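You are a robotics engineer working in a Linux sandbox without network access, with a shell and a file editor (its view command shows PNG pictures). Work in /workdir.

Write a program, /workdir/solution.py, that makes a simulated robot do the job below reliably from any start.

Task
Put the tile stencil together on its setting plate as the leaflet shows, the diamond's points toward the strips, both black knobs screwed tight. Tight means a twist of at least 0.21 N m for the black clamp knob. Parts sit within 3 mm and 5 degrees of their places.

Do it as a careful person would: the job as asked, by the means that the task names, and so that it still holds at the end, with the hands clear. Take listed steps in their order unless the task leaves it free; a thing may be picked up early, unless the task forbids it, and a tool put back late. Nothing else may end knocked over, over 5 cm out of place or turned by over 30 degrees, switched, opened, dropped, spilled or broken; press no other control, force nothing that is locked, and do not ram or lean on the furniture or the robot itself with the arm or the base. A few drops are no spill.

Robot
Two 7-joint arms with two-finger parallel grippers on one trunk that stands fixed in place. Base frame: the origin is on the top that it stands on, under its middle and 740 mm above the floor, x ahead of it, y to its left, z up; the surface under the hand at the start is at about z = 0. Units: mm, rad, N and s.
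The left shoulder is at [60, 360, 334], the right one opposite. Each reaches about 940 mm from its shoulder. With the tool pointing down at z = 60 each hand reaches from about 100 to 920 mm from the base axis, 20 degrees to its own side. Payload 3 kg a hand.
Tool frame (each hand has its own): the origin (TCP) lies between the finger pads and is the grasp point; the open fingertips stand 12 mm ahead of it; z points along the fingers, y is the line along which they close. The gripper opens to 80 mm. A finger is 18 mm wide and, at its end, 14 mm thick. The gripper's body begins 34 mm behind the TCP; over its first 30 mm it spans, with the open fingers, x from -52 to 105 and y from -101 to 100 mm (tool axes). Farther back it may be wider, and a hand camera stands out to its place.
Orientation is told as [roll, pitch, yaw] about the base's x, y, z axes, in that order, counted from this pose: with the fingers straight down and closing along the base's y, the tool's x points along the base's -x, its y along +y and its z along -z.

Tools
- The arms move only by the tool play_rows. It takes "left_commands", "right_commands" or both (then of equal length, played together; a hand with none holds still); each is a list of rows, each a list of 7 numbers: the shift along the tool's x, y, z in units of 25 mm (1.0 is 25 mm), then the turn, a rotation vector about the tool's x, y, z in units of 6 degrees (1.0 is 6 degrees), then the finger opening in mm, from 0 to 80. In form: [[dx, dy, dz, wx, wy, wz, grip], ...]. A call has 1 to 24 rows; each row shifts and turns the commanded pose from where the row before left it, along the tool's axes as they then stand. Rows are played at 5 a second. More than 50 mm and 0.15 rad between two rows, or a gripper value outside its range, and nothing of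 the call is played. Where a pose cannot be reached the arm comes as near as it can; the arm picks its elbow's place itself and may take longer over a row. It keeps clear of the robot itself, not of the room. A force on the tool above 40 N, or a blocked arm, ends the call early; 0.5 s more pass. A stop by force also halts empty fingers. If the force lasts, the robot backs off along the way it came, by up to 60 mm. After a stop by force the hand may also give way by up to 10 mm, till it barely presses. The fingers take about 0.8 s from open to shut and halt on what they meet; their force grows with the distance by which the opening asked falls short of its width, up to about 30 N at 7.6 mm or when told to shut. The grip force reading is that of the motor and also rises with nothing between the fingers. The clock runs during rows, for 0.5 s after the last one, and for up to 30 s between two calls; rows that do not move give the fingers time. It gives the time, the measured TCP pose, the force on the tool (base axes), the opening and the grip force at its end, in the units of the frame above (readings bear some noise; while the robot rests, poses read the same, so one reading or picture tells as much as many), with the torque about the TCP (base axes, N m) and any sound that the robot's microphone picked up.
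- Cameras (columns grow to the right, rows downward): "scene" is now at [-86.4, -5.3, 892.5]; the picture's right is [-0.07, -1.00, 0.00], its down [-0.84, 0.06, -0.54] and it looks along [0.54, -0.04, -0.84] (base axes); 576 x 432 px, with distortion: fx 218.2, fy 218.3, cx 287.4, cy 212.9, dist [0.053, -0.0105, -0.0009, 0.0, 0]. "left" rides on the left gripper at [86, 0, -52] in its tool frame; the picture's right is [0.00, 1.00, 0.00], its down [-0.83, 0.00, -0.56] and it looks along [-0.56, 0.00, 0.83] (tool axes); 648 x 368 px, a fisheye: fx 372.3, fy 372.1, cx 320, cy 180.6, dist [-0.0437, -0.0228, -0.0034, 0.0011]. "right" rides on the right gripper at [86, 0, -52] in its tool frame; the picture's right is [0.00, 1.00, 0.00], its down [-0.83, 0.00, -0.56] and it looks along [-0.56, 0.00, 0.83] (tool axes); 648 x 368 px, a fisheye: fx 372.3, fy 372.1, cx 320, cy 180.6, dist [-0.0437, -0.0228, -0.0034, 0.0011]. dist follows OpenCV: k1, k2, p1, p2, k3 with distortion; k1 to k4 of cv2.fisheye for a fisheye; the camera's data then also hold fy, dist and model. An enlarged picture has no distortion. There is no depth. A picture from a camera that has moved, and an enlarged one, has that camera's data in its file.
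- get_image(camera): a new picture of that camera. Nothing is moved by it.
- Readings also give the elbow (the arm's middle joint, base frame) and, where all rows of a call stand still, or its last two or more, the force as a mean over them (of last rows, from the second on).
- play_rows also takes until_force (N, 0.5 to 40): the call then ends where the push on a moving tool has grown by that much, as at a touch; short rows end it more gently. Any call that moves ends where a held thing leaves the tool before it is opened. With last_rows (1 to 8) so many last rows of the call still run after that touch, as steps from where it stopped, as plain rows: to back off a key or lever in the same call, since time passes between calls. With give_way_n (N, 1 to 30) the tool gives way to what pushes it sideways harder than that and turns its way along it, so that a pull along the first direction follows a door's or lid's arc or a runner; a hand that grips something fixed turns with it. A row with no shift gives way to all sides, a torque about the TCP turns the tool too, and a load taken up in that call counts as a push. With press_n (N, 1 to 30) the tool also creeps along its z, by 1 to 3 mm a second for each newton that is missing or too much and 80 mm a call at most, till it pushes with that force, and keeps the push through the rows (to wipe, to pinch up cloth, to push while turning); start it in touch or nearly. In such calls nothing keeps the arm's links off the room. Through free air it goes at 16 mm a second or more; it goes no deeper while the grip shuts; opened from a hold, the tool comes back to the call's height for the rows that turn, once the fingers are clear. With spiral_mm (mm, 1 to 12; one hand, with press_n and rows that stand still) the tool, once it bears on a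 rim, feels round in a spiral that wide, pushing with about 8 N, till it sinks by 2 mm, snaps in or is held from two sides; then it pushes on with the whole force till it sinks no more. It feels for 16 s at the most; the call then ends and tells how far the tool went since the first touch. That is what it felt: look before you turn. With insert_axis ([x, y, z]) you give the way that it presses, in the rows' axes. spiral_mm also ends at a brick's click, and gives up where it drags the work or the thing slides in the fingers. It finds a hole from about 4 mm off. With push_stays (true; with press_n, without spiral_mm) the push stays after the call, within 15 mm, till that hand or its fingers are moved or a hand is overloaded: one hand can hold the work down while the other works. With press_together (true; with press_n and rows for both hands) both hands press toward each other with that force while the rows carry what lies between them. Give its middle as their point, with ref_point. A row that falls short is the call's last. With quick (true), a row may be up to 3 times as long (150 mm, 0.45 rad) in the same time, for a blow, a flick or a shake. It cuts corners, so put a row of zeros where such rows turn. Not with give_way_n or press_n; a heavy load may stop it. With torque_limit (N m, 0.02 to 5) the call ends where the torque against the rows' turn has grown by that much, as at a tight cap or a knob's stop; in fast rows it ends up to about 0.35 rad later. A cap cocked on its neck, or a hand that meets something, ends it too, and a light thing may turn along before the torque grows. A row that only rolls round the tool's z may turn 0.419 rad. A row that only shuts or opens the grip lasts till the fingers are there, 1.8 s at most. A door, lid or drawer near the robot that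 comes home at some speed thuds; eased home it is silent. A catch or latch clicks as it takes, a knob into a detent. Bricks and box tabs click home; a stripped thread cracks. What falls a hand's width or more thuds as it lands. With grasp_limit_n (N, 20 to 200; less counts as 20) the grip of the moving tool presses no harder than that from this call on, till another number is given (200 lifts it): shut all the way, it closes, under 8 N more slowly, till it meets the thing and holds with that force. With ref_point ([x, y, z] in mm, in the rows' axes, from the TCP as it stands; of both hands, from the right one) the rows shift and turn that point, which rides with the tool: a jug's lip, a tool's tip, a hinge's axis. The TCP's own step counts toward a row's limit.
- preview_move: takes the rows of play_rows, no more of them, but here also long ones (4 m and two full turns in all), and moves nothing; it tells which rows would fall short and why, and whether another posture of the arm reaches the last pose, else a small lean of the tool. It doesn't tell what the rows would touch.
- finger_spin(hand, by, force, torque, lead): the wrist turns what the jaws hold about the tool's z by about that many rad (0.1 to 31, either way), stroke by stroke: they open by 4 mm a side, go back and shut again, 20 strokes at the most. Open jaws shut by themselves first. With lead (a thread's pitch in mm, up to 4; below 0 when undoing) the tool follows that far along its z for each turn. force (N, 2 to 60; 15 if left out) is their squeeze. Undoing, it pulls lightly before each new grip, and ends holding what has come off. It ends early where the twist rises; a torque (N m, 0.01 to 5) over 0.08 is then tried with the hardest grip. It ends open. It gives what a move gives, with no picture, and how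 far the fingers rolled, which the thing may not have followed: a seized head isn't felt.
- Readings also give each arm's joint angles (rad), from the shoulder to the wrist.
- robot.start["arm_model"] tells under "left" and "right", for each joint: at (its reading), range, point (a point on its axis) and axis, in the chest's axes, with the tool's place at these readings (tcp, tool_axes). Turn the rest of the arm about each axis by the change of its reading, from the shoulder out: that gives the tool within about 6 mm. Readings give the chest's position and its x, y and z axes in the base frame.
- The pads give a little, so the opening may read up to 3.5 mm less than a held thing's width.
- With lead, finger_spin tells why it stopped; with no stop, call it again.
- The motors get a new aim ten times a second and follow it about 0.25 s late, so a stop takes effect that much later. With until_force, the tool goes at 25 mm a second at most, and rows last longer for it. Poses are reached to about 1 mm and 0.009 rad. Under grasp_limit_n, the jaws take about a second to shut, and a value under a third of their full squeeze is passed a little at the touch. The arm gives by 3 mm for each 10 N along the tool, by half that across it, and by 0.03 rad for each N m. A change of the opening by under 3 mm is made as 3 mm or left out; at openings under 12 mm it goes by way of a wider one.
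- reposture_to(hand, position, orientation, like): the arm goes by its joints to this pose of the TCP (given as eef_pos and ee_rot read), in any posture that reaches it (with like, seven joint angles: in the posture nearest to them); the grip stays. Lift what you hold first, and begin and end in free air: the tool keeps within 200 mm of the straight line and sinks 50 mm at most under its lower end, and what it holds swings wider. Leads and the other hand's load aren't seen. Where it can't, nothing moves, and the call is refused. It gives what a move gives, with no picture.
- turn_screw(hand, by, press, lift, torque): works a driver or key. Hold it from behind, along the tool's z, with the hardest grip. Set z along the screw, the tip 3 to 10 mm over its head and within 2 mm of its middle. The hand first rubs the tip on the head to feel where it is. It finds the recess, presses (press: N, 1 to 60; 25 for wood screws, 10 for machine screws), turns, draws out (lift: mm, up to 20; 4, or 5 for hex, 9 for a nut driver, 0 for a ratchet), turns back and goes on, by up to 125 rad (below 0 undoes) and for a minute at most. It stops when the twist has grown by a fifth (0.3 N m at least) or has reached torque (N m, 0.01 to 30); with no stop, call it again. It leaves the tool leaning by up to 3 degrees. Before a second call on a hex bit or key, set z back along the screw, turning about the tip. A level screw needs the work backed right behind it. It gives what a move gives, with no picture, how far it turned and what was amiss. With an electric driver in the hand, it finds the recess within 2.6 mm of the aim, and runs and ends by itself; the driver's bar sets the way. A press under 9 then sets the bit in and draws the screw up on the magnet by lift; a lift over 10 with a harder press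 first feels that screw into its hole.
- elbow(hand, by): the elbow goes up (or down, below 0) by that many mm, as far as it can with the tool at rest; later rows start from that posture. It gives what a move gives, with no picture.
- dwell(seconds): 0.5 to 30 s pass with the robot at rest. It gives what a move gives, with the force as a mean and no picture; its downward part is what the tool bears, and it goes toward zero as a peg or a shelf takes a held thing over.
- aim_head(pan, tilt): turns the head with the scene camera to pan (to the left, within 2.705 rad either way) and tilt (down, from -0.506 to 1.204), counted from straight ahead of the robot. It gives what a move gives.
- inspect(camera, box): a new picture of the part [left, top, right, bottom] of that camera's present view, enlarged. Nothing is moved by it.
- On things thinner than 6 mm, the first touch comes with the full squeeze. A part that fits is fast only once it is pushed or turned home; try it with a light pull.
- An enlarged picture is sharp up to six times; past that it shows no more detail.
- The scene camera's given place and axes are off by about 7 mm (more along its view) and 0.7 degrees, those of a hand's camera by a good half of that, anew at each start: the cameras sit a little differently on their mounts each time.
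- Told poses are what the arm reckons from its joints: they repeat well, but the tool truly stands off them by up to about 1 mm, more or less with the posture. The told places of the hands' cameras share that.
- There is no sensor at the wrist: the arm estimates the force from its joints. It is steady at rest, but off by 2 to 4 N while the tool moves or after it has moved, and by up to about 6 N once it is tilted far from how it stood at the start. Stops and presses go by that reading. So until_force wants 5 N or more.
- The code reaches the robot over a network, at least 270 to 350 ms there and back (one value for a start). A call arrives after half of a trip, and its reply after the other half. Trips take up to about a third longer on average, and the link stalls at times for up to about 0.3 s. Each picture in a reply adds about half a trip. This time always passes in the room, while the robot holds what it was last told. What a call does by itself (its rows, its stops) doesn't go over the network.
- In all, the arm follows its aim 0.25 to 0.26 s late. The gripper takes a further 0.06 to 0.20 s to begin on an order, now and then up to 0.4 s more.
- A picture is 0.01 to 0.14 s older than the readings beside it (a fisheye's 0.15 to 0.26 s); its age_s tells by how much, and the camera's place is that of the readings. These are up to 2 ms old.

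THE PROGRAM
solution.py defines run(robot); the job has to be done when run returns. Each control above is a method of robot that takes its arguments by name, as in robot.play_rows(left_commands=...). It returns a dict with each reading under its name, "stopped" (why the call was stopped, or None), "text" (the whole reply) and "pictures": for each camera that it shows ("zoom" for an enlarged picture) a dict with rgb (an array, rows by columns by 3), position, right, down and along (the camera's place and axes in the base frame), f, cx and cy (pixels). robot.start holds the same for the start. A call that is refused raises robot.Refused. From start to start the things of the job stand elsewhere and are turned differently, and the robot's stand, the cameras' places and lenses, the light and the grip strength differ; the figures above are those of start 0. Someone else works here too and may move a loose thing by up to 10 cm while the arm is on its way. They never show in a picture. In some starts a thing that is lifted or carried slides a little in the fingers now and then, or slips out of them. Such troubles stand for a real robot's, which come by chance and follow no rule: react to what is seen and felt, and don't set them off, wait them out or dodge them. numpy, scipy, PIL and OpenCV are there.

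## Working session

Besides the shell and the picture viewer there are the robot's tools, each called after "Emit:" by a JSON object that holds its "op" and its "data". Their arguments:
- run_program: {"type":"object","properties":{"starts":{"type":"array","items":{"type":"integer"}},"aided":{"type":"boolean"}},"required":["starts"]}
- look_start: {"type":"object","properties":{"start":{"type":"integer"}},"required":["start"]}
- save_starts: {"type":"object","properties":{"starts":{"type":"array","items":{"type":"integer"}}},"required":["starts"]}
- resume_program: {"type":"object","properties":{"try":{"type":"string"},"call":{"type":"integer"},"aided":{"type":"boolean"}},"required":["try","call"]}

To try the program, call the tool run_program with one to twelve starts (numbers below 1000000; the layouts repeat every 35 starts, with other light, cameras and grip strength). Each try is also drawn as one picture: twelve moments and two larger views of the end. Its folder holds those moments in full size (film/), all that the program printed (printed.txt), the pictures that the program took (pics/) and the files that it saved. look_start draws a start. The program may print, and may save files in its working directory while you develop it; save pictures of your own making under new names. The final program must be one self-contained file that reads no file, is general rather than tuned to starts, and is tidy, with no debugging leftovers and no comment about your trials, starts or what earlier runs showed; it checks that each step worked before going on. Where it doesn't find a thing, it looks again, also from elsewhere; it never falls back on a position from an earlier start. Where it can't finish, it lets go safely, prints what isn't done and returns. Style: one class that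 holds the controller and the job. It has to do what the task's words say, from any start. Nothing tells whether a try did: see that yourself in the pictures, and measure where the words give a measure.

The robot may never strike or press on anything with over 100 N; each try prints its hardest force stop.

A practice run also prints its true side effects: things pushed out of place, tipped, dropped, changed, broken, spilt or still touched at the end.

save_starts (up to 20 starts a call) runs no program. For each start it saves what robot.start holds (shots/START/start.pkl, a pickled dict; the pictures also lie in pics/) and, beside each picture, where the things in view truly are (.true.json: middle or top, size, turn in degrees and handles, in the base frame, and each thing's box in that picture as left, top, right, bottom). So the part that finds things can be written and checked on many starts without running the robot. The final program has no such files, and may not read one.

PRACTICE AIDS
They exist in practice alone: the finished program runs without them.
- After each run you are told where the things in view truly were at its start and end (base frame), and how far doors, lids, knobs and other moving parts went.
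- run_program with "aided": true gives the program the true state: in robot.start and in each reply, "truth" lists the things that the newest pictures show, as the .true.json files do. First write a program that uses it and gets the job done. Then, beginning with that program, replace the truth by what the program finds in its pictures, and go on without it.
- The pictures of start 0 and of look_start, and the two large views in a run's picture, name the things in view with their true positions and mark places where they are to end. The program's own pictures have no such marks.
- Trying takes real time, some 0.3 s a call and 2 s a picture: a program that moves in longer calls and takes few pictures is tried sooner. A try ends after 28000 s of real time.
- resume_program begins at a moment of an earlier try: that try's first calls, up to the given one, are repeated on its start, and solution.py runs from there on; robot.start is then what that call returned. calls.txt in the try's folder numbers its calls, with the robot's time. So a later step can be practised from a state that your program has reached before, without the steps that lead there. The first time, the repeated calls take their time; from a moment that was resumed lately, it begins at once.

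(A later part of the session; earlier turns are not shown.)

```bash
cd /workdir; sed -n 1201,1540p core.py
```

```text
                found = find(kind, view, self.things, *TABLE)
                if found.score < 0.4:
                    break
                self.things.append(new_thing(kind, self.settled(kind, found.pose, view.eye, 30)))

    def survey(self):
        view = self.scene_views()[1]
        self.refind_plate(view)
        self.take_stock(view)

    def sightings(self, thing, view, span):
        homes = [home for home in self.homes(thing.kind) if norm(home[:2, 3] - thing.pose[:2, 3]) < span]
        known = self.resting(thing)
        found = matches(thing.kind, view, known, centre_of(thing), span, (6.0, 35.0), [thing.pose, *homes])
        if 'strip' in thing.kind and found[0].score:
            place = found[0].pose @ OVERTURNED
            turned = measure(thing.model, place, view, obstacles(known), 4, leeway(thing.kind, place))
            turned.score = 0.98 * found[0].score * turned.met / found[0].met
            found.insert(int(turned.score < found[0].score), turned)
        return found

    def observe(self, thing, view):
        """Measures a part afresh if a view happens to show it well."""
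        found = self.sightings(thing, view, 15)[0]
        if found.score > 0.5 and found.share > 0.3:
            thing.pose = self.settled(thing.kind, found.pose, view.eye, 2.5)

    def locate(self, thing, view):
        """Measures a loose part from close by, and from a second side too if it is seen badly or lies askew."""
        found = self.sightings(thing, view, 25)
        if found[0].score < 0.55:
            found = self.sightings(thing, view, 130)
        best = found[0]
        if best.score > 0.25:
            thing.pose = best.pose
            grounded = abs(self.over_ground(apply(thing.pose, thing.model.edge)).min()) < 3
            if best.score < 0.55 or best.share < 0.3 or not grounded or self.on_plate(thing):
                second = self.view_of(thing, earlier=view)
                places = [f.pose for f in found[:2] + self.sightings(thing, second, 60)[:2] if f.score]
                best = measure_twice(thing.model, places, [view, second], obstacles(self.resting(thing)))
        if best.score < 0.38:
            self.forget(thing)
            raise RuntimeError(f'the {thing.kind} is not where it was')
        thing.pose = self.settled(thing.kind, best.pose, view.eye, 2.5)

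    def hands_for(self, spot):
        """The hands, the one that is awake or else nearer to a spot first."""
        return sorted(HANDS, key=lambda hand: (self.arms[hand].parked, norm(self.arms[hand].points[0, :2] - spot[:2])))

    def view_of(self, thing, hand=None, tool=None, earlier=None):
        """A close view of a part, best by a hand that is to hold it at the given pose, or unlike an earlier view."""
        centre = centre_of(thing)
        hands = [hand] * bool(hand) + self.hands_for(centre)
        for likeness, hand in itertools.product((0.8, 0.93, 1.1) if earlier else (1.1,), hands):
            self.arms[hand].grip = 80.0
            for lookout in lookouts(self.arms[hand], thing, tool):
                sight = unit(apply(lookout, CAMERA[:3, 3]) - centre)
                if (not earlier or sight @ unit(earlier.eye - centre) < likeness) and self.travel(hand, lookout):
                    return self.look(hand)
        self.forget(thing)
        raise RuntimeError(f'found no way to look at the {thing.kind}')

    def check_on(self, thing):
        """Tells whether a close look finds a part. If not, it is forgotten."""
        return self.attempt(lambda: self.locate(thing, self.view_of(thing)))

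    def gaze(self, spot):
        """A wide view of a place from one of the hands' cameras, or None."""
        for hand in self.hands_for(spot):
            self.arms[hand].grip = 80.0
            for lean, yaw in itertools.product((0, -0.3), (0, 1.0, -1.0)):
                if self.travel(hand, aimed(self.arms[hand], spot, yaw, lean, 260)):
                    return self.look(hand)
        return None

    def search(self, kind):
        """Looks for a missing part with the scene camera, then with the hands from place to place."""
        self.survey()
        for thing in self.loose(kind):
            self.check_on(thing)
        spots = [(x, y, 0) for y in (50, 270, 490, -170, -390) for x in (350, 170, 530)]
        for spot in [centre_of(self.thing('plate')), *np.array(spots)]:
            if not self.is_missing(kind):
                return
            view = self.gaze(spot)
            found = view and find(kind, view, self.things, spot, 160, (6.0, 35.0), self.homes(kind))
            if found and found.score > 0.38:
                self.things.append(new_thing(kind, self.settled(kind, found.pose, view.eye, 5)))
                self.check_on(self.things[-1])
        if not self.loose(kind):
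            raise RuntimeError(f'found no {kind}')

    # ------------------------------------------------------------ planning

    def tool_cost(self, hand, tool, opening, things):
        """What it costs to bring the hand to a pose along its own axis; infinite where it cannot be done."""
        arm, room = self.arms[hand], self.trunk_gap(tool)
        joints = posture(arm, tool) if room > 0 else None
        if joints is None or solve(arm, backed(tool, 70), joints) is None:
            return np.inf
        ground, gap = self.gaps(tool, opening, things, RUN_UP)
        if min(ground, gap) < 0.8:
            return np.inf
        margin = np.minimum(joints - arm.limits[:, 0], arm.limits[:, 1] - joints)
        strain = np.maximum(0, 1 - margin / (0.3, 0.3, 0.3, 0.2, 0.3, 0.2, 0.6)).sum() + 2 * max(0, 1 - joints[3])
        return 2 / ground + 4 / gap + 2 * strain + 2 * max(0, 1 - room / 25) + abs(joints[2])

    def cramp(self, hand, place):
        """What it costs to screw at a place so near the arm's base that the arm is folded up."""
        return 6 * ramp(norm(place[:2, 3] - self.arms[hand].points[0, :2]), 400, 320)

    def release_height(self, hand, part, tool, things):
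        """The cost of bringing a held part down as far as the fingers can go, and its height over the seat then."""
        def is_free(height):
            return min(self.gaps(raised(tool, height), part.width + 2, things)) > 1.5

        low, high = 0.0, part.release
        if tilt_of(tool) < STEEP or not is_free(high):
            return np.inf, 0.0
        if is_free(low):
            high = low
        while high - low > 0.5:
            low, high = (low, (low + high) / 2) if is_free((low + high) / 2) else ((low + high) / 2, high)
        return self.tool_cost(hand, raised(tool, high + 3), part.width + 2, things), high

    def best_seating(self, hand, thing, grasp, seat, memory):
        """The best way to bring a part, held so, to its seat: the cost, its pose there and the height of release."""
        things, best = self.resting(thing), (np.inf, None, 0)
        for local in seat if can_seat(thing.kind, grasp) else ():
            place = self.base_for(thing.kind).pose @ local
            key = hand, *np.rint((place @ grasp) * 20).flat
            if key not in memory:
                memory[key] = self.release_height(hand, PARTS[thing.kind], place @ grasp, things)
            cost, lift = memory[key]
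            if thing.kind == 'frame':
                cost += 3 * abs(place[0, 0])
            if thing.kind == 'knob':
                cost += self.cramp(hand, place)
            if thing.kind in ('ring', 'knob'):
                cost += 0.2 * np.arccos(np.clip(-(place @ grasp)[0, 0], -1, 1))
            if cost < best[0]:
                best = cost, local, lift
        return best

    def free_spots(self, thing):
        """The places on the board, in easy reach, with the most room for a part."""
        board = self.thing('board')
        taken = [apply(t.pose, t.model.edge) for t in self.resting(thing) if t.kind != 'leaflet']
        places = [board.pose @ flat(x, y, BOARD_TOP) for x in range(-90, 121, 30) for y in range(-360, 361, 30)]
        places = [place for place in places
                  if min(norm(place[:2, 3] - arm.points[0, :2]) for arm in self.arms.values()) > 290
                  and np.abs(apply(inv(self.thing('plate').pose), place[:3, 3])).max() > 105]
        spots = np.array(places)[:, :2, 3]
        room = cKDTree(np.concatenate(taken)[:, :2]).query(spots)[0] - thing.model.radius
        cost = 0.03 * norm(spots - thing.pose[:2, 3], axis=1) + 0.05 * np.abs(spots[:, 0] - board.pose[0, 3])
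        return [places[i] for i in np.argsort(cost - np.minimum(room, 50))[:3]]

    def best_rest(self, hand, thing, grasp, memory):
        """The best way to put a part, held so, down within easy reach: the cost and the tool's pose."""
        things, opening, best = self.resting(thing), width_in(thing.kind, grasp) + 14, (np.inf, None)
        if id(thing) not in memory:
            memory[id(thing)] = self.free_spots(thing)
        level_pads = turn(Z * np.arctan2(grasp[0, 1], grasp[1, 1]))
        if 'strip' in thing.kind:
            up = unit(-grasp[:3, 2] * (0, 1, 1))
            up = turn(X * 0.33 * (up[2] < -0.5)) @ up   # upside down, it is left leaning, so that it falls flat
            level_pads = np.array([X, np.cross(up, X), up])
        rests = [(cost, turn(Y * side * np.radians(tilt)) @ level_pads)
                 for tilt, cost in PARTS[thing.kind].rests.items() for side in ((1, -1) if tilt else (1,))]
        rests.append((20, thing.pose[:3, :3]))
        for (cost, stance), spot, yaw in itertools.product(rests, memory[id(thing)], np.arange(8) * np.pi / 4):
            if cost >= best[0]:
                break
            place = spot @ pose(rotation=turn(Z * yaw) @ stance)
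            place = raised(place, BOARD_TOP - apply(place, thing.model.corners)[:, 2].min())
            tool = place @ grasp
            if tilt_of(tool) < STEEP:
                continue
            key = hand, 'rest', *np.rint(tool * 20).flat
            if key not in memory:
                drop = np.clip(2 - self.gaps(tool, opening, [])[0], 0, 10 if stance[2, 2] < -0.5 else 4)
                memory[key] = drop + self.tool_cost(hand, raised(tool, drop), opening, things)
            cost += memory[key] + 3 * abs(place[0, 0] if 'strip' in thing.kind else place[0, 2] * (place[2, 2] < 0.7))
            if cost < best[0] and load_gap(thing.model, place, things) > 5:
                best = cost, tool
        return best

    def slides(self, thing, seat):
        """Level shifts that take a part, clear of the others, to where it can be picked up; lengthwise ones first."""
        things, start = [t for t in self.resting(thing) if t.kind != 'holder'], thing.pose
        room = min(2.0, load_gap(thing.model, start, things) - 1)
        for eighth, distance in itertools.product((0, 4, 2, 6, 1, 3, 5, 7), (45, 70)):
            shift = turn(Z * (yaw_of(start) + eighth * np.pi / 4)) @ X * distance
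            places = [pose(shift * share) @ start for share in np.linspace(0, 1, 12)]
            level = np.ptp([self.over_ground(apply(place, thing.model.centre)) for place in places]) < 1
            if level and all(load_gap(thing.model, place, things) > room for place in places):
                thing.pose = places[-1]
                takable = any(self.plans([thing], seat))
                thing.pose = start
                if takable:
                    yield pose(shift)

    def plans(self, things, seat):
        """Ways to fetch one of these parts toward a seat, the best first."""
        yield from self.ranked(things, seat, proper_grasps)
        yield from self.ranked(things, seat, makeshift_grasps)

    def ranked(self, things, seat, grasps):
        """Works out the cost of each grasp stage by stage, only as far as it may still be the best."""
        queue, memory = [], {}
        for thing in things:
            for grasp, cost in grasps(thing):
                tool = thing.pose @ grasp
                for hand, arm in self.arms.items() if tilt_of(tool) > STEEP else ():
                    distance, angle = apart(arm.at, tool)
                    effort = 3.0 if arm.parked else min(1.0, distance / 150 + angle) + 0.1 * angle
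                    plan = Record(thing=thing, hand=hand, grasp=grasp, tool=tool, stage='take')
                    queue.append((cost + effort + np.pi - tilt_of(tool), len(queue), plan))
        heapq.heapify(queue)
        while queue:
            cost, order, plan = heapq.heappop(queue)
            if plan.stage == 'take':
                opening = width_in(plan.thing.kind, plan.grasp) + STRADDLE
                extra = self.tool_cost(plan.hand, plan.tool, opening, self.resting())
                extra += 3 * sum(hand == plan.hand and alike(tool, plan.tool, 8, 0.2) for hand, tool in self.tried)
                plan.stage = 'seat' if grasps is proper_grasps else 'ready'
            elif plan.stage == 'seat':
                extra = self.best_seating(plan.hand, plan.thing, plan.grasp, seat, memory)[0]
                plan.stage, extra = ('ready', extra) if extra < np.inf else ('rest', 12)
            elif plan.stage == 'rest':
                extra = self.best_rest(plan.hand, plan.thing, plan.grasp, memory)[0]
                plan.stage = 'ready'
            else:
                extra = np.inf
                yield plan
            if extra < np.inf:
                heapq.heappush(queue, (cost + extra, order, plan))

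    # ------------------------------------------------------------ taking and putting down

    def examine(self, kind, seat):
        """Picks the loose part that is easiest to take, and measures it and its neighbours from close by."""
        things = [t for t in self.loose(kind) if self.on_plate(t)] or self.loose(kind)
        for _ in range(3):
            plan = next(self.plans(things, seat), Record(thing=things[-1], hand=None, tool=None))
            thing, things = plan.thing, [plan.thing]
            view, expected = self.view_of(thing, plan.hand, plan.tool), centre_of(thing)
            self.locate(thing, view)
            if norm(centre_of(thing) - expected) < 25:
                break
        for other in self.resting(thing):
            near = norm(centre_of(other) - centre_of(thing)) < 90 + other.model.radius
            if near and other.kind in PARTS and 'strip' not in other.kind and not other.seat:
                self.observe(other, view)
        return thing

    def approach(self, thing, seat):
        """Brings a hand before a part and returns the plan for taking it, or None."""
        for count, plan in zip(range(24), self.plans([thing], seat)):
            if count % 8 == 5:
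                self.park(plan.hand)   # it comes back in its usual posture
            self.tried.append((plan.hand, plan.tool))
            self.arms[plan.hand].grip = width_in(thing.kind, plan.grasp) + STRADDLE
            if self.travel(plan.hand, backed(plan.tool, RUN_UP), [plan.tool, backed(raised(plan.tool, 20), 35)]):
                return plan
        return None

    def drag_clear(self, thing, seat):
        """Slides a part that the fingers cannot get round, with their tips on its top, to where they can."""
        points, centre = apply(thing.pose, thing.model.skin), centre_of(thing)
        top = np.r_[centre[:2], points[norm(points - centre, axis=1) < 25, 2].max()]
        for shift in self.slides(thing, seat):
            for hand, quarter, lean in itertools.product(self.hands_for(top), (1, 3, 0, 2), (0, -0.4, 0.4)):
                tool = backed(tool_at(top, yaw_of(thing.pose) + quarter * np.pi / 2, lean), FINGERTIP)
                cost = sum(self.tool_cost(hand, raised(t, 3), 0, self.resting(thing)) for t in (tool, shift @ tool))
                self.arms[hand].grip = 0.0
                if cost < np.inf and self.travel(hand, raised(tool, 25), [tool, shift @ tool]):
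                    self.feel(hand, raised(tool, -8), 6.0)
                    self.play(hand, [shift @ self.arms[hand].at], stride=5, press_n=8)
                    self.arms[hand].at, thing.pose = self.told_pose(hand), shift @ thing.pose
                    return self.move(hand, [raised(self.arms[hand].at, 45)], stride=12)
        raise RuntimeError(f'found no way to take the {thing.kind}')

    def skim(self, hand):
        """Brings the fingertips, which are nearly down, to just over the ground."""
        arm = self.arms[hand]
        if self.play(hand, [raised(arm.at, -7)], stride=1.5, until_force=6.0):
            return
        self.move(hand, [raised(arm.at, 0.5)], rest=2)

    def shut_on(self, hand, thing, grasp):
        if not EMPTY < self.set_grip(hand, 0.0) < width_in(thing.kind, grasp) + 3.5:
            raise RuntimeError(f'the fingers missed the {thing.kind}')
        self.arms[hand].load, self.arms[hand].hold = thing, inv(grasp)

    def is_holding(self, hand):
        return bool(self.arms[hand].load) and self.state[hand + '_opening'] > EMPTY

    def take(self, plan):
        hand, arm, thing = plan.hand, self.arms[plan.hand], plan.thing
        self.move(hand, [backed(plan.tool, 30)], stride=15, rest=1)
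        if self.feel(hand, plan.tool) > 3:
            raise RuntimeError(f'the fingers met something on the way to the {thing.kind}')
        if by_edges(thing.kind, plan.grasp):
            self.skim(hand)
        self.shut_on(hand, thing, inv(thing.pose) @ arm.at)
        gauged = 'strip' not in thing.kind or can_seat(thing.kind, plan.grasp)
        if gauged and 'strip' in thing.kind:
            self.gauge_strip(hand)
        things = self.resting()
        height = next((h for h in (14, 24, 34) if load_gap(thing.model, raised(thing.pose, h), things) > 4), 44)
        lifted = raised(arm.at, height)
        self.move(hand, stops_along(arm.at, [lifted], 5)[1:] + [backed(lifted, 35)], stride=12, rest=2)
        if gauged:
            self.measure_hold(hand, self.look(hand))

    def fit_strip(self, view, sinks=(0,)):
        """Fits a held strip. The hand's camera sees it edge-on, so how far it has sunk is tried step by step."""
        arm, others, fits = self.arms[view.hand], obstacles(self.resting()), {}
        for sink in sinks:
            place = view.tool @ arm.first_hold @ pose(-Z * sink)
            sigma = covariance(place, (0.6, 0.5, 0.1, 0.008, 0.001, 0.008))
            fits[sink] = measure(arm.load.model, place, view, others, 1.5, sigma)
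        sink = max(sinks, key=lambda sink: fits[sink].met + 0.08 * (sink == 0))
        arm.first_hold = arm.first_hold @ pose(-Z * sink)
        return fits[sink]

    def gauge_strip(self, hand):
        """Measures how a strip sits in the fingers while it still stands, so that its height is known."""
        arm, view = self.arms[hand], self.look(hand)
        centre = arm.load.model.centre
        change = offset(arm.hold, inv(view.tool) @ arm.load.pose, centre) * (1, 0, 1, 0, 1, 0)
        arm.first_hold = nudged(arm.hold, change, apply(arm.hold, centre))
        arm.hold = arm.first_hold = inv(view.tool) @ self.fit_strip(view).pose

    def measure_hold(self, hand, view):
        """Measures how the part sits in the fingers."""
        arm, thing = self.arms[hand], self.arms[hand].load
        if not self.is_holding(hand):
            raise RuntimeError(f'the {thing.kind} slipped out of the fingers')
```

```bash
cd /workdir; sed -n 1541,1870p core.py
```

```text
        place = view.tool @ arm.hold
        if 'strip' in thing.kind:
            found = self.fit_strip(view, (0, 3, 6, 9, 12))
        else:
            others = obstacles(self.resting())
            sigma = covariance(view.tool, (4, 1.5, 4, 0.03, 0.2, 0.05))
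            found = measure(thing.model, place, view, others, 3, sigma, 0.1)
            for x, z, angle in itertools.product((0, -6, 6), (0, 6), (0, -0.1, 0.1, -0.25, 0.25, -0.5, 0.5)):
                if found.score < 0.55:
                    slid = view.tool @ pose((x, 0, z), turn(Y * angle)) @ arm.hold
                    other = measure(thing.model, slid, view, others, 4, sigma, 0.1)
                    found = other if other.score > found.score + 0.05 else found
        if found.score < 0.3 and found.met < 0.43:   # glare may take the colour away, but leaves most edges
            raise RuntimeError(f'the {thing.kind} is not seen in the fingers')
        spin = yaw_of(inv(place) @ found.pose) if thing.kind in ('ring', 'knob') else 0.0
        thing.pose = found.pose @ flat(0, 0, 0, -spin)
        arm.hold = inv(view.tool) @ thing.pose

    def withdraw(self, hand, opening):
        """Opens the fingers no wider than needed and draws the hand back."""
        tool = self.arms[hand].at
        self.set_grip(hand, min(80.0, opening))
        self.move(hand, stops_along(tool, [backed(tool, 24)], 8)[1:] + [backed(tool, 55)], stride=16)

    def let_go(self, hand):
        arm, thing = self.arms[hand], self.arms[hand].load
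        thing.pose = canonical(thing.kind, arm.at @ arm.hold)
        arm.load = None
        self.withdraw(hand, self.state[hand + '_opening'] + 13)

    def put_down(self, hand):
        """Puts the held part down where it can be taken afresh, or else right below the hand."""
        arm, thing = self.arms[hand], self.arms[hand].load
        tool = self.best_rest(hand, thing, inv(arm.hold), {})[1]
        if tool is None or not self.travel(hand, raised(tool, 25), [tool]):
            tool = raised(arm.at, -self.over_ground(apply(arm.at @ arm.hold, thing.model.corners)).min())
        self.feel(hand, raised(tool, -5), 6.0)
        self.let_go(hand)

    def hand_over(self, giver):
        """Passes a strip that is held by its edges to the other hand, which takes it by its faces."""
        taker, side = ('right', -1) if giver == 'left' else ('left', 1)
        thing, held = self.arms[giver].load, inv(self.arms[giver].hold)
        grasp = tool_at((-55 * np.sign(held[0, 3]), 0, HEIGHT), np.pi * (held[0, 3] < 0))
        slant = pose(rotation=turn(-X * side * np.pi / 4)) @ flat(0, 0, 0, np.pi * (held[1, 2] * side < 0))
        spots = itertools.product((370, 430), (0, -90), (130, 180, 230), np.radians(range(-120, 121, 15)))
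        places, things = [flat(*spot) @ slant for spot in spots], self.resting()
        costs = [self.tool_cost(taker, p @ grasp, 40, things) + self.tool_cost(giver, p @ held, 40, things)
                 + (p[1, 3] + p[2, 3] + side * (p @ (held - grasp))[1] @ (0, 0, -200, 1)) / 100 for p in places]
        for choice in np.argsort(costs)[:6]:
            tool = places[choice] @ grasp
            if self.travel(giver, places[choice] @ held):
                self.arms[taker].grip = 40.0
                if self.travel(taker, backed(tool, RUN_UP), [tool]):
                    break
        else:
            raise RuntimeError(f'found no way to hand the {thing.kind} over')
        self.feel(taker, tool)
        self.shut_on(taker, thing, grasp)
        self.arms[giver].load = None
        self.withdraw(giver, HEIGHT + 25)
        return taker

    # ------------------------------------------------------------ seating

    def measure_base(self, base, view):
        """Measures the plate, or the frame on it; tells whether it is where it was thought to be."""
        others = obstacles(t for t in self.things if t is not base)
        found = measure(base.model, base.pose, view, others, 3, (3, 3, 0.5, 0.003, 0.003, 0.03))
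        there = found.met > 0.42 and found.count > 50
        if there:
            self.shift_assembly(base, found.pose)
        return there

    def line_up(self, hand, local):
        """Brings the held part just over its seat by sight; tells whether hold and seat stayed as planned."""
        arm = self.arms[hand]
        thing, planned = arm.load, arm.hold
        base, entry = self.base_for(thing.kind), PARTS[thing.kind].entry
        for glance in range(6):
            view = self.look(hand)
            self.measure_hold(hand, view)
            if not self.measure_base(base, view):
                self.move(hand, [raised(arm.at, 110)], stride=20, rest=2)
                self.refind_plate(self.look(hand))
                return False
            if not alike(planned, arm.hold, 3, 0.06):
                return False
            misses = corner_misses(thing.model, thing.pose, base.pose @ local)
            if np.abs(misses[:, :2]).max() < 0.4 + 0.08 * glance and misses[:, 2].max() < entry + 5:
                break
            tool = base.pose @ local @ inv(arm.hold)
            detour = [raised(arm.at, 3)] if misses[:, 2].min() < entry + 5 else []
            self.move(hand, detour + [raised(tool, entry + 6), raised(tool, entry + 2.5)], stride=8, rest=2)
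        return True

    def skirt(self, hand, goal):
        """Carries a small part round the frame to the side of its seat, so that it cannot fall into a wrong cell."""
        arm, frame = self.arms[hand], self.thing('frame').pose
        start, end = (complex(*(inv(frame) @ tool @ arm.hold)[:2, 3]) for tool in (arm.at, goal))
        corner = max((1 + 1j, 1 - 1j, -1 + 1j, -1 - 1j), key=lambda corner: (corner / start).real)
        sweep = np.angle((end if abs(end) > 20 else corner) / start)
        for bearing in np.linspace(sweep, 0, 1 + round(abs(sweep) / 0.8))[::-1]:
            spot = 140 * np.exp(1j * bearing) * start / abs(start) - end
            self.travel(hand, pose(frame[:3, :2] @ (spot.real, spot.imag)) @ goal)

    def feel_round(self, hand, goal):
        """Lets the held part feel for its hole; returns how far over the goal the tool is then."""
        arm = self.arms[hand]
        self.play(hand, [], rest=5, press_n=9, spiral_mm=3, insert_axis=(-arm.at[2, :3]).tolist())
        arm.at = self.told_pose(hand)
        return arm.at[2, 3] - goal[2, 3]

    def insert(self, hand, seat):
        """Lowers the held part into a seat; tells whether that can be done as it is held."""
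        arm = self.arms[hand]
        thing, part, base = arm.load, PARTS[arm.load.kind], self.base_for(arm.load.kind)
        for attempt in range(4):
            _, local, release = self.best_seating(hand, thing, inv(arm.hold), seat, {})
            if local is None:
                return False
            tool = base.pose @ local @ inv(arm.hold)
            if thing.model.radius < 30 and not self.on_plate(thing):
                self.skirt(hand, raised(tool, part.entry + 20))
            if not self.travel(hand, raised(tool, part.entry + 20), [raised(tool, release)]):
                return False
            if not self.line_up(hand, local):
                continue
            tool = base.pose @ local @ inv(arm.hold)
            short = self.feel(hand, raised(tool, release))
            if short > part.slack and attempt and self.is_holding(hand):
                short = self.feel_round(hand, raised(tool, release))
            if not self.is_holding(hand):
                raise RuntimeError(f'the {thing.kind} slipped out of the fingers')
            if short < part.slack:
                return True
            self.move(hand, [raised(arm.at, tool[2, 3] + part.entry + 8 - arm.at[2, 3])], stride=5)
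        raise RuntimeError(f'the {thing.kind} would not go in')

    def screw(self, hand, knob):
        """Turns the knob between the fingers until it is tight."""
        arm = self.arms[hand]
        arm.load = None
        for _ in range(5):
            self.state = self.robot.finger_spin(hand=hand, by=31, force=20, torque=TWIST, lead=1.0)
            arm.at, arm.grip = self.told_pose(hand), self.state[hand + '_opening']
            if self.state['stopped']:
                break
        knob.tight = 'rose to the torque' in str(self.state['stopped'])
        self.withdraw(hand, PARTS['knob'].width + 13)

    def reach_over(self, hand, thing, tools, opening, height):
        """Brings the hand over the first of the poses that it can come down to, and returns that pose."""
        self.arms[hand].grip = opening
        for tool in tools:
            if self.tool_cost(hand, raised(tool, height), opening, self.resting(thing)) < np.inf:
                if self.travel(hand, raised(tool, height + 25), [tool]):
                    return tool
        raise RuntimeError(f'found no way to the {thing.kind} in its seat')

    def tighten(self, knob, home):
        """Takes a knob that sits on its stud, and screws it down."""
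        hand = min(self.hands_for(home[:3, 3]), key=lambda hand: self.cramp(hand, home))
        height = np.clip(knob.pose[2, 3] - home[2, 3], 0, PARTS['knob'].slack)
        tools = [tool_at(home[:3, 3] + Z * (KNOB_TOP + height), yaw) for yaw in np.radians(ROUND)]
        tools.sort(key=lambda tool: apart(tool, self.arms[hand].at)[1])
        self.feel(hand, self.reach_over(hand, knob, tools, PARTS['knob'].width + STRADDLE, 0))
        self.screw(hand, knob)

    def press_home(self, hand, thing, home):
        """Presses a part down with the fingertips, and turns the diamond true; tells whether they got down."""
        part, top = PARTS[thing.kind], thing.model.corners[:, 2].max()
        twist = yaw_of(inv(home) @ thing.pose) if thing.kind == 'diamond' else 0.0
        across, opening = (90, 60.0) if 'strip' in thing.kind else (0, part.width - 22.0)
        slope = inv(home)[:2, :3] @ thing.pose[:3, 2]
        yaws = sorted(np.radians(part.yaws) + np.radians(across), key=lambda yaw: -abs(slope @ turn(Z * yaw)[:2, 1]))
        tools = [home @ tool_at(Z * (top + FINGERTIP), yaw + twist) for yaw in yaws]
        tool = self.reach_over(hand, thing, tools, opening, 4)
        short = self.feel(hand, raised(tool, -3), 12.0) - 3
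        if abs(twist) > 0.03:
            self.play(hand, [self.arms[hand].at @ flat(0, 0, 0, twist)], press_n=8)
        self.arms[hand].at = self.told_pose(hand)
        self.move(hand, [raised(self.arms[hand].at, 30)], stride=10)
        return short < 1.8

    def home_of(self, thing, seat):
        """Of a seat's equivalent poses, the one that is nearest to the part's."""
        return min((self.base_for(thing.kind).pose @ local for local in seat), key=lambda p: apart(p, thing.pose)[1])

    def measure_in_seat(self, thing, seat, view):
        """Measures a part that should be in a seat: whether it is there, its height over it and its turn."""
        self.measure_base(self.base_for(thing.kind), view)
        home = self.home_of(thing, seat)
        others = obstacles(self.resting(thing))
        sigma = covariance(home, (0.8, 0.6, 4, 0.005 if 'strip' in thing.kind else 0.05, 0.05, 0.1))
        starts = [home, home @ flat(0, 0, 0, yaw_of(inv(home) @ thing.pose))]
        for height, pitch in itertools.product((4, 8, 13), (0, 1, -1) if thing.model.radius > 50 else (0,)):
            starts.append(home @ pose(Z * height, turn(Y * pitch * height / 80)))
        fits = [measure(thing.model, start, view, others, 3, sigma) for start in starts]
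        best = max(fits, key=lambda found: found.score * (1.15 if found is fits[0] else 1))
        there = best.score > 0.35
        return Record(there=there, pose=best.pose, home=home, share=best.share,
                      height=corner_misses(thing.model, best.pose, home)[:, 2].max(),
                      twist=abs(yaw_of(inv(home) @ best.pose)) * (thing.kind == 'diamond'))

    def confirm(self, thing, seat, hand=None, tool=None):
        """Checks that a part is down in a seat, and presses or screws it home where it is not."""
        thing.seat, pressed = None, False
        for attempt in range(4):
            view = self.view_of(thing, hand, tool)
            seen = self.measure_in_seat(thing, seat, view)
            if not seen.there:   # glare may hide it from one side
                view = self.view_of(thing, hand, earlier=view)
                seen = self.measure_in_seat(thing, seat, view)
            if not seen.there:
                break
            thing.pose = seen.pose
            down = seen.height < (3.5 if pressed else 2.0)
            if down and seen.twist < 0.05 and (thing.tight or thing.kind != 'knob'):
                thing.pose, thing.seat = seen.pose if thing.kind == 'frame' else seen.home, seat
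                break
            if attempt == 3 or thing.kind == 'frame' or (attempt and not pressed and thing.kind != 'knob'):
                break
            if thing.kind == 'knob':
                self.tighten(thing, seen.home)
            else:
                pressed = self.press_home(view.hand, thing, seen.home)
        return thing.seat is not None

    def review(self):
        """Looks over all that sits in the frame, and sees to any part that has come up again."""
        view = self.gaze(centre_of(self.thing('frame')))
        parts = [t for t in self.things if t.seat and t.kind != 'frame']
        for thing, seen in [(t, self.measure_in_seat(t, t.seat, view)) for t in parts if view]:
            if not seen.there or seen.height > 2.5 or seen.twist > 0.06:
                self.confirm(thing, thing.seat)

    # ------------------------------------------------------------ the job

    def install(self, kind, seat):
        """One try at filling a seat. A part that cannot be seated as it is held is put down to be taken afresh."""
        fallen, self.fallen = self.fallen, None
        if fallen and not self.check_on(fallen):
            self.survey()
        if self.is_missing(kind):
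            self.search(kind)
        thing = self.examine(kind, seat)
        for other in self.open_seats(kind):
            if alike(self.home_of(thing, other), thing.pose, 10, 0.8) and self.confirm(thing, other):
                return
        plan = self.approach(thing, seat)
        if plan is None:
            return self.drag_clear(thing, seat)
        hand = plan.hand
        self.take(plan)
        if 'strip' in kind and self.state[hand + '_opening'] > HEIGHT - 2 and abs(plan.grasp[0, 3]) > 25:
            return self.put_down(self.hand_over(hand))
        if not self.insert(hand, seat):
            return self.put_down(hand)
        tool = self.arms[hand].at
        if kind == 'knob':
            thing.pose = self.home_of(thing, seat)
            self.screw(hand, thing)
        else:
            self.let_go(hand)
        if not self.confirm(thing, seat, hand, tool):
            raise RuntimeError(f'the {kind} did not go home')

    def free_hand(self, hand):
        """Puts down what a hand still holds, and draws it back from the work."""
        arm = self.arms[hand]
        if self.is_holding(hand):
            self.play(hand, [raised(arm.at, 25)], stride=6)
            return self.put_down(hand)
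        if arm.load:
            self.fallen, arm.load = arm.load, None
            self.fallen.pose = arm.at @ arm.hold
            floor = (PLATE_TOP + HEIGHT) * (self.on_plate(self.fallen) and self.fallen.kind != 'frame')
            height = self.over_ground(apply(self.fallen.pose, self.fallen.model.corners)).min()
            self.fallen.pose = raised(self.fallen.pose, floor - height)
        if not arm.parked and arm.at[2, 3] < 110:
            opening = self.state[hand + '_opening']
            self.withdraw(hand, opening + 13 * (opening > arm.grip + 1))

    def attempt(self, action, *arguments):
        """Carries out an action; tells whether it went without a setback. After one, the hands are freed."""
        try:
            action(*arguments)
            return True
        except (RuntimeError, ValueError, self.robot.Refused) as setback:
            print(f'Setback: {setback}')
        for hand in HANDS * 2 if action != self.free_hand else ():
            self.attempt(self.free_hand, hand)
        return False

    def next_step(self):
        return next(((kind, seat) for kind in PARTS for seat in self.open_seats(kind)), None)

    def assemble(self):
        """Works through the leaflet until all is done or one kind of part has had its tries."""
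        tries = {kind: 12 + 4 * len(part.seats) for kind, part in PARTS.items()}
        setbacks, reviewed = 0, False
        while self.next_step():
            kind, seat = self.next_step()
            if kind == 'handle' and not reviewed:
                reviewed = True
                self.attempt(self.review)
                continue
            if not tries[kind]:
                return
            tries[kind] -= 1
            setbacks = 0 if self.attempt(self.install, kind, seat) else setbacks + 1
            if setbacks and setbacks % 2 == 0 and not self.fallen:
                self.attempt(self.survey)

    def run(self):
        if any(self.attempt(self.find_bench) for _ in range(4)):
            self.assemble()
        for hand in HANDS:
            self.attempt(self.park, hand)
        for kind in PARTS:
            if self.open_seats(kind):
                print(f'Not done: {len(self.open_seats(kind))} x {kind}')


def run(robot):
    StencilJob(robot).run()
```

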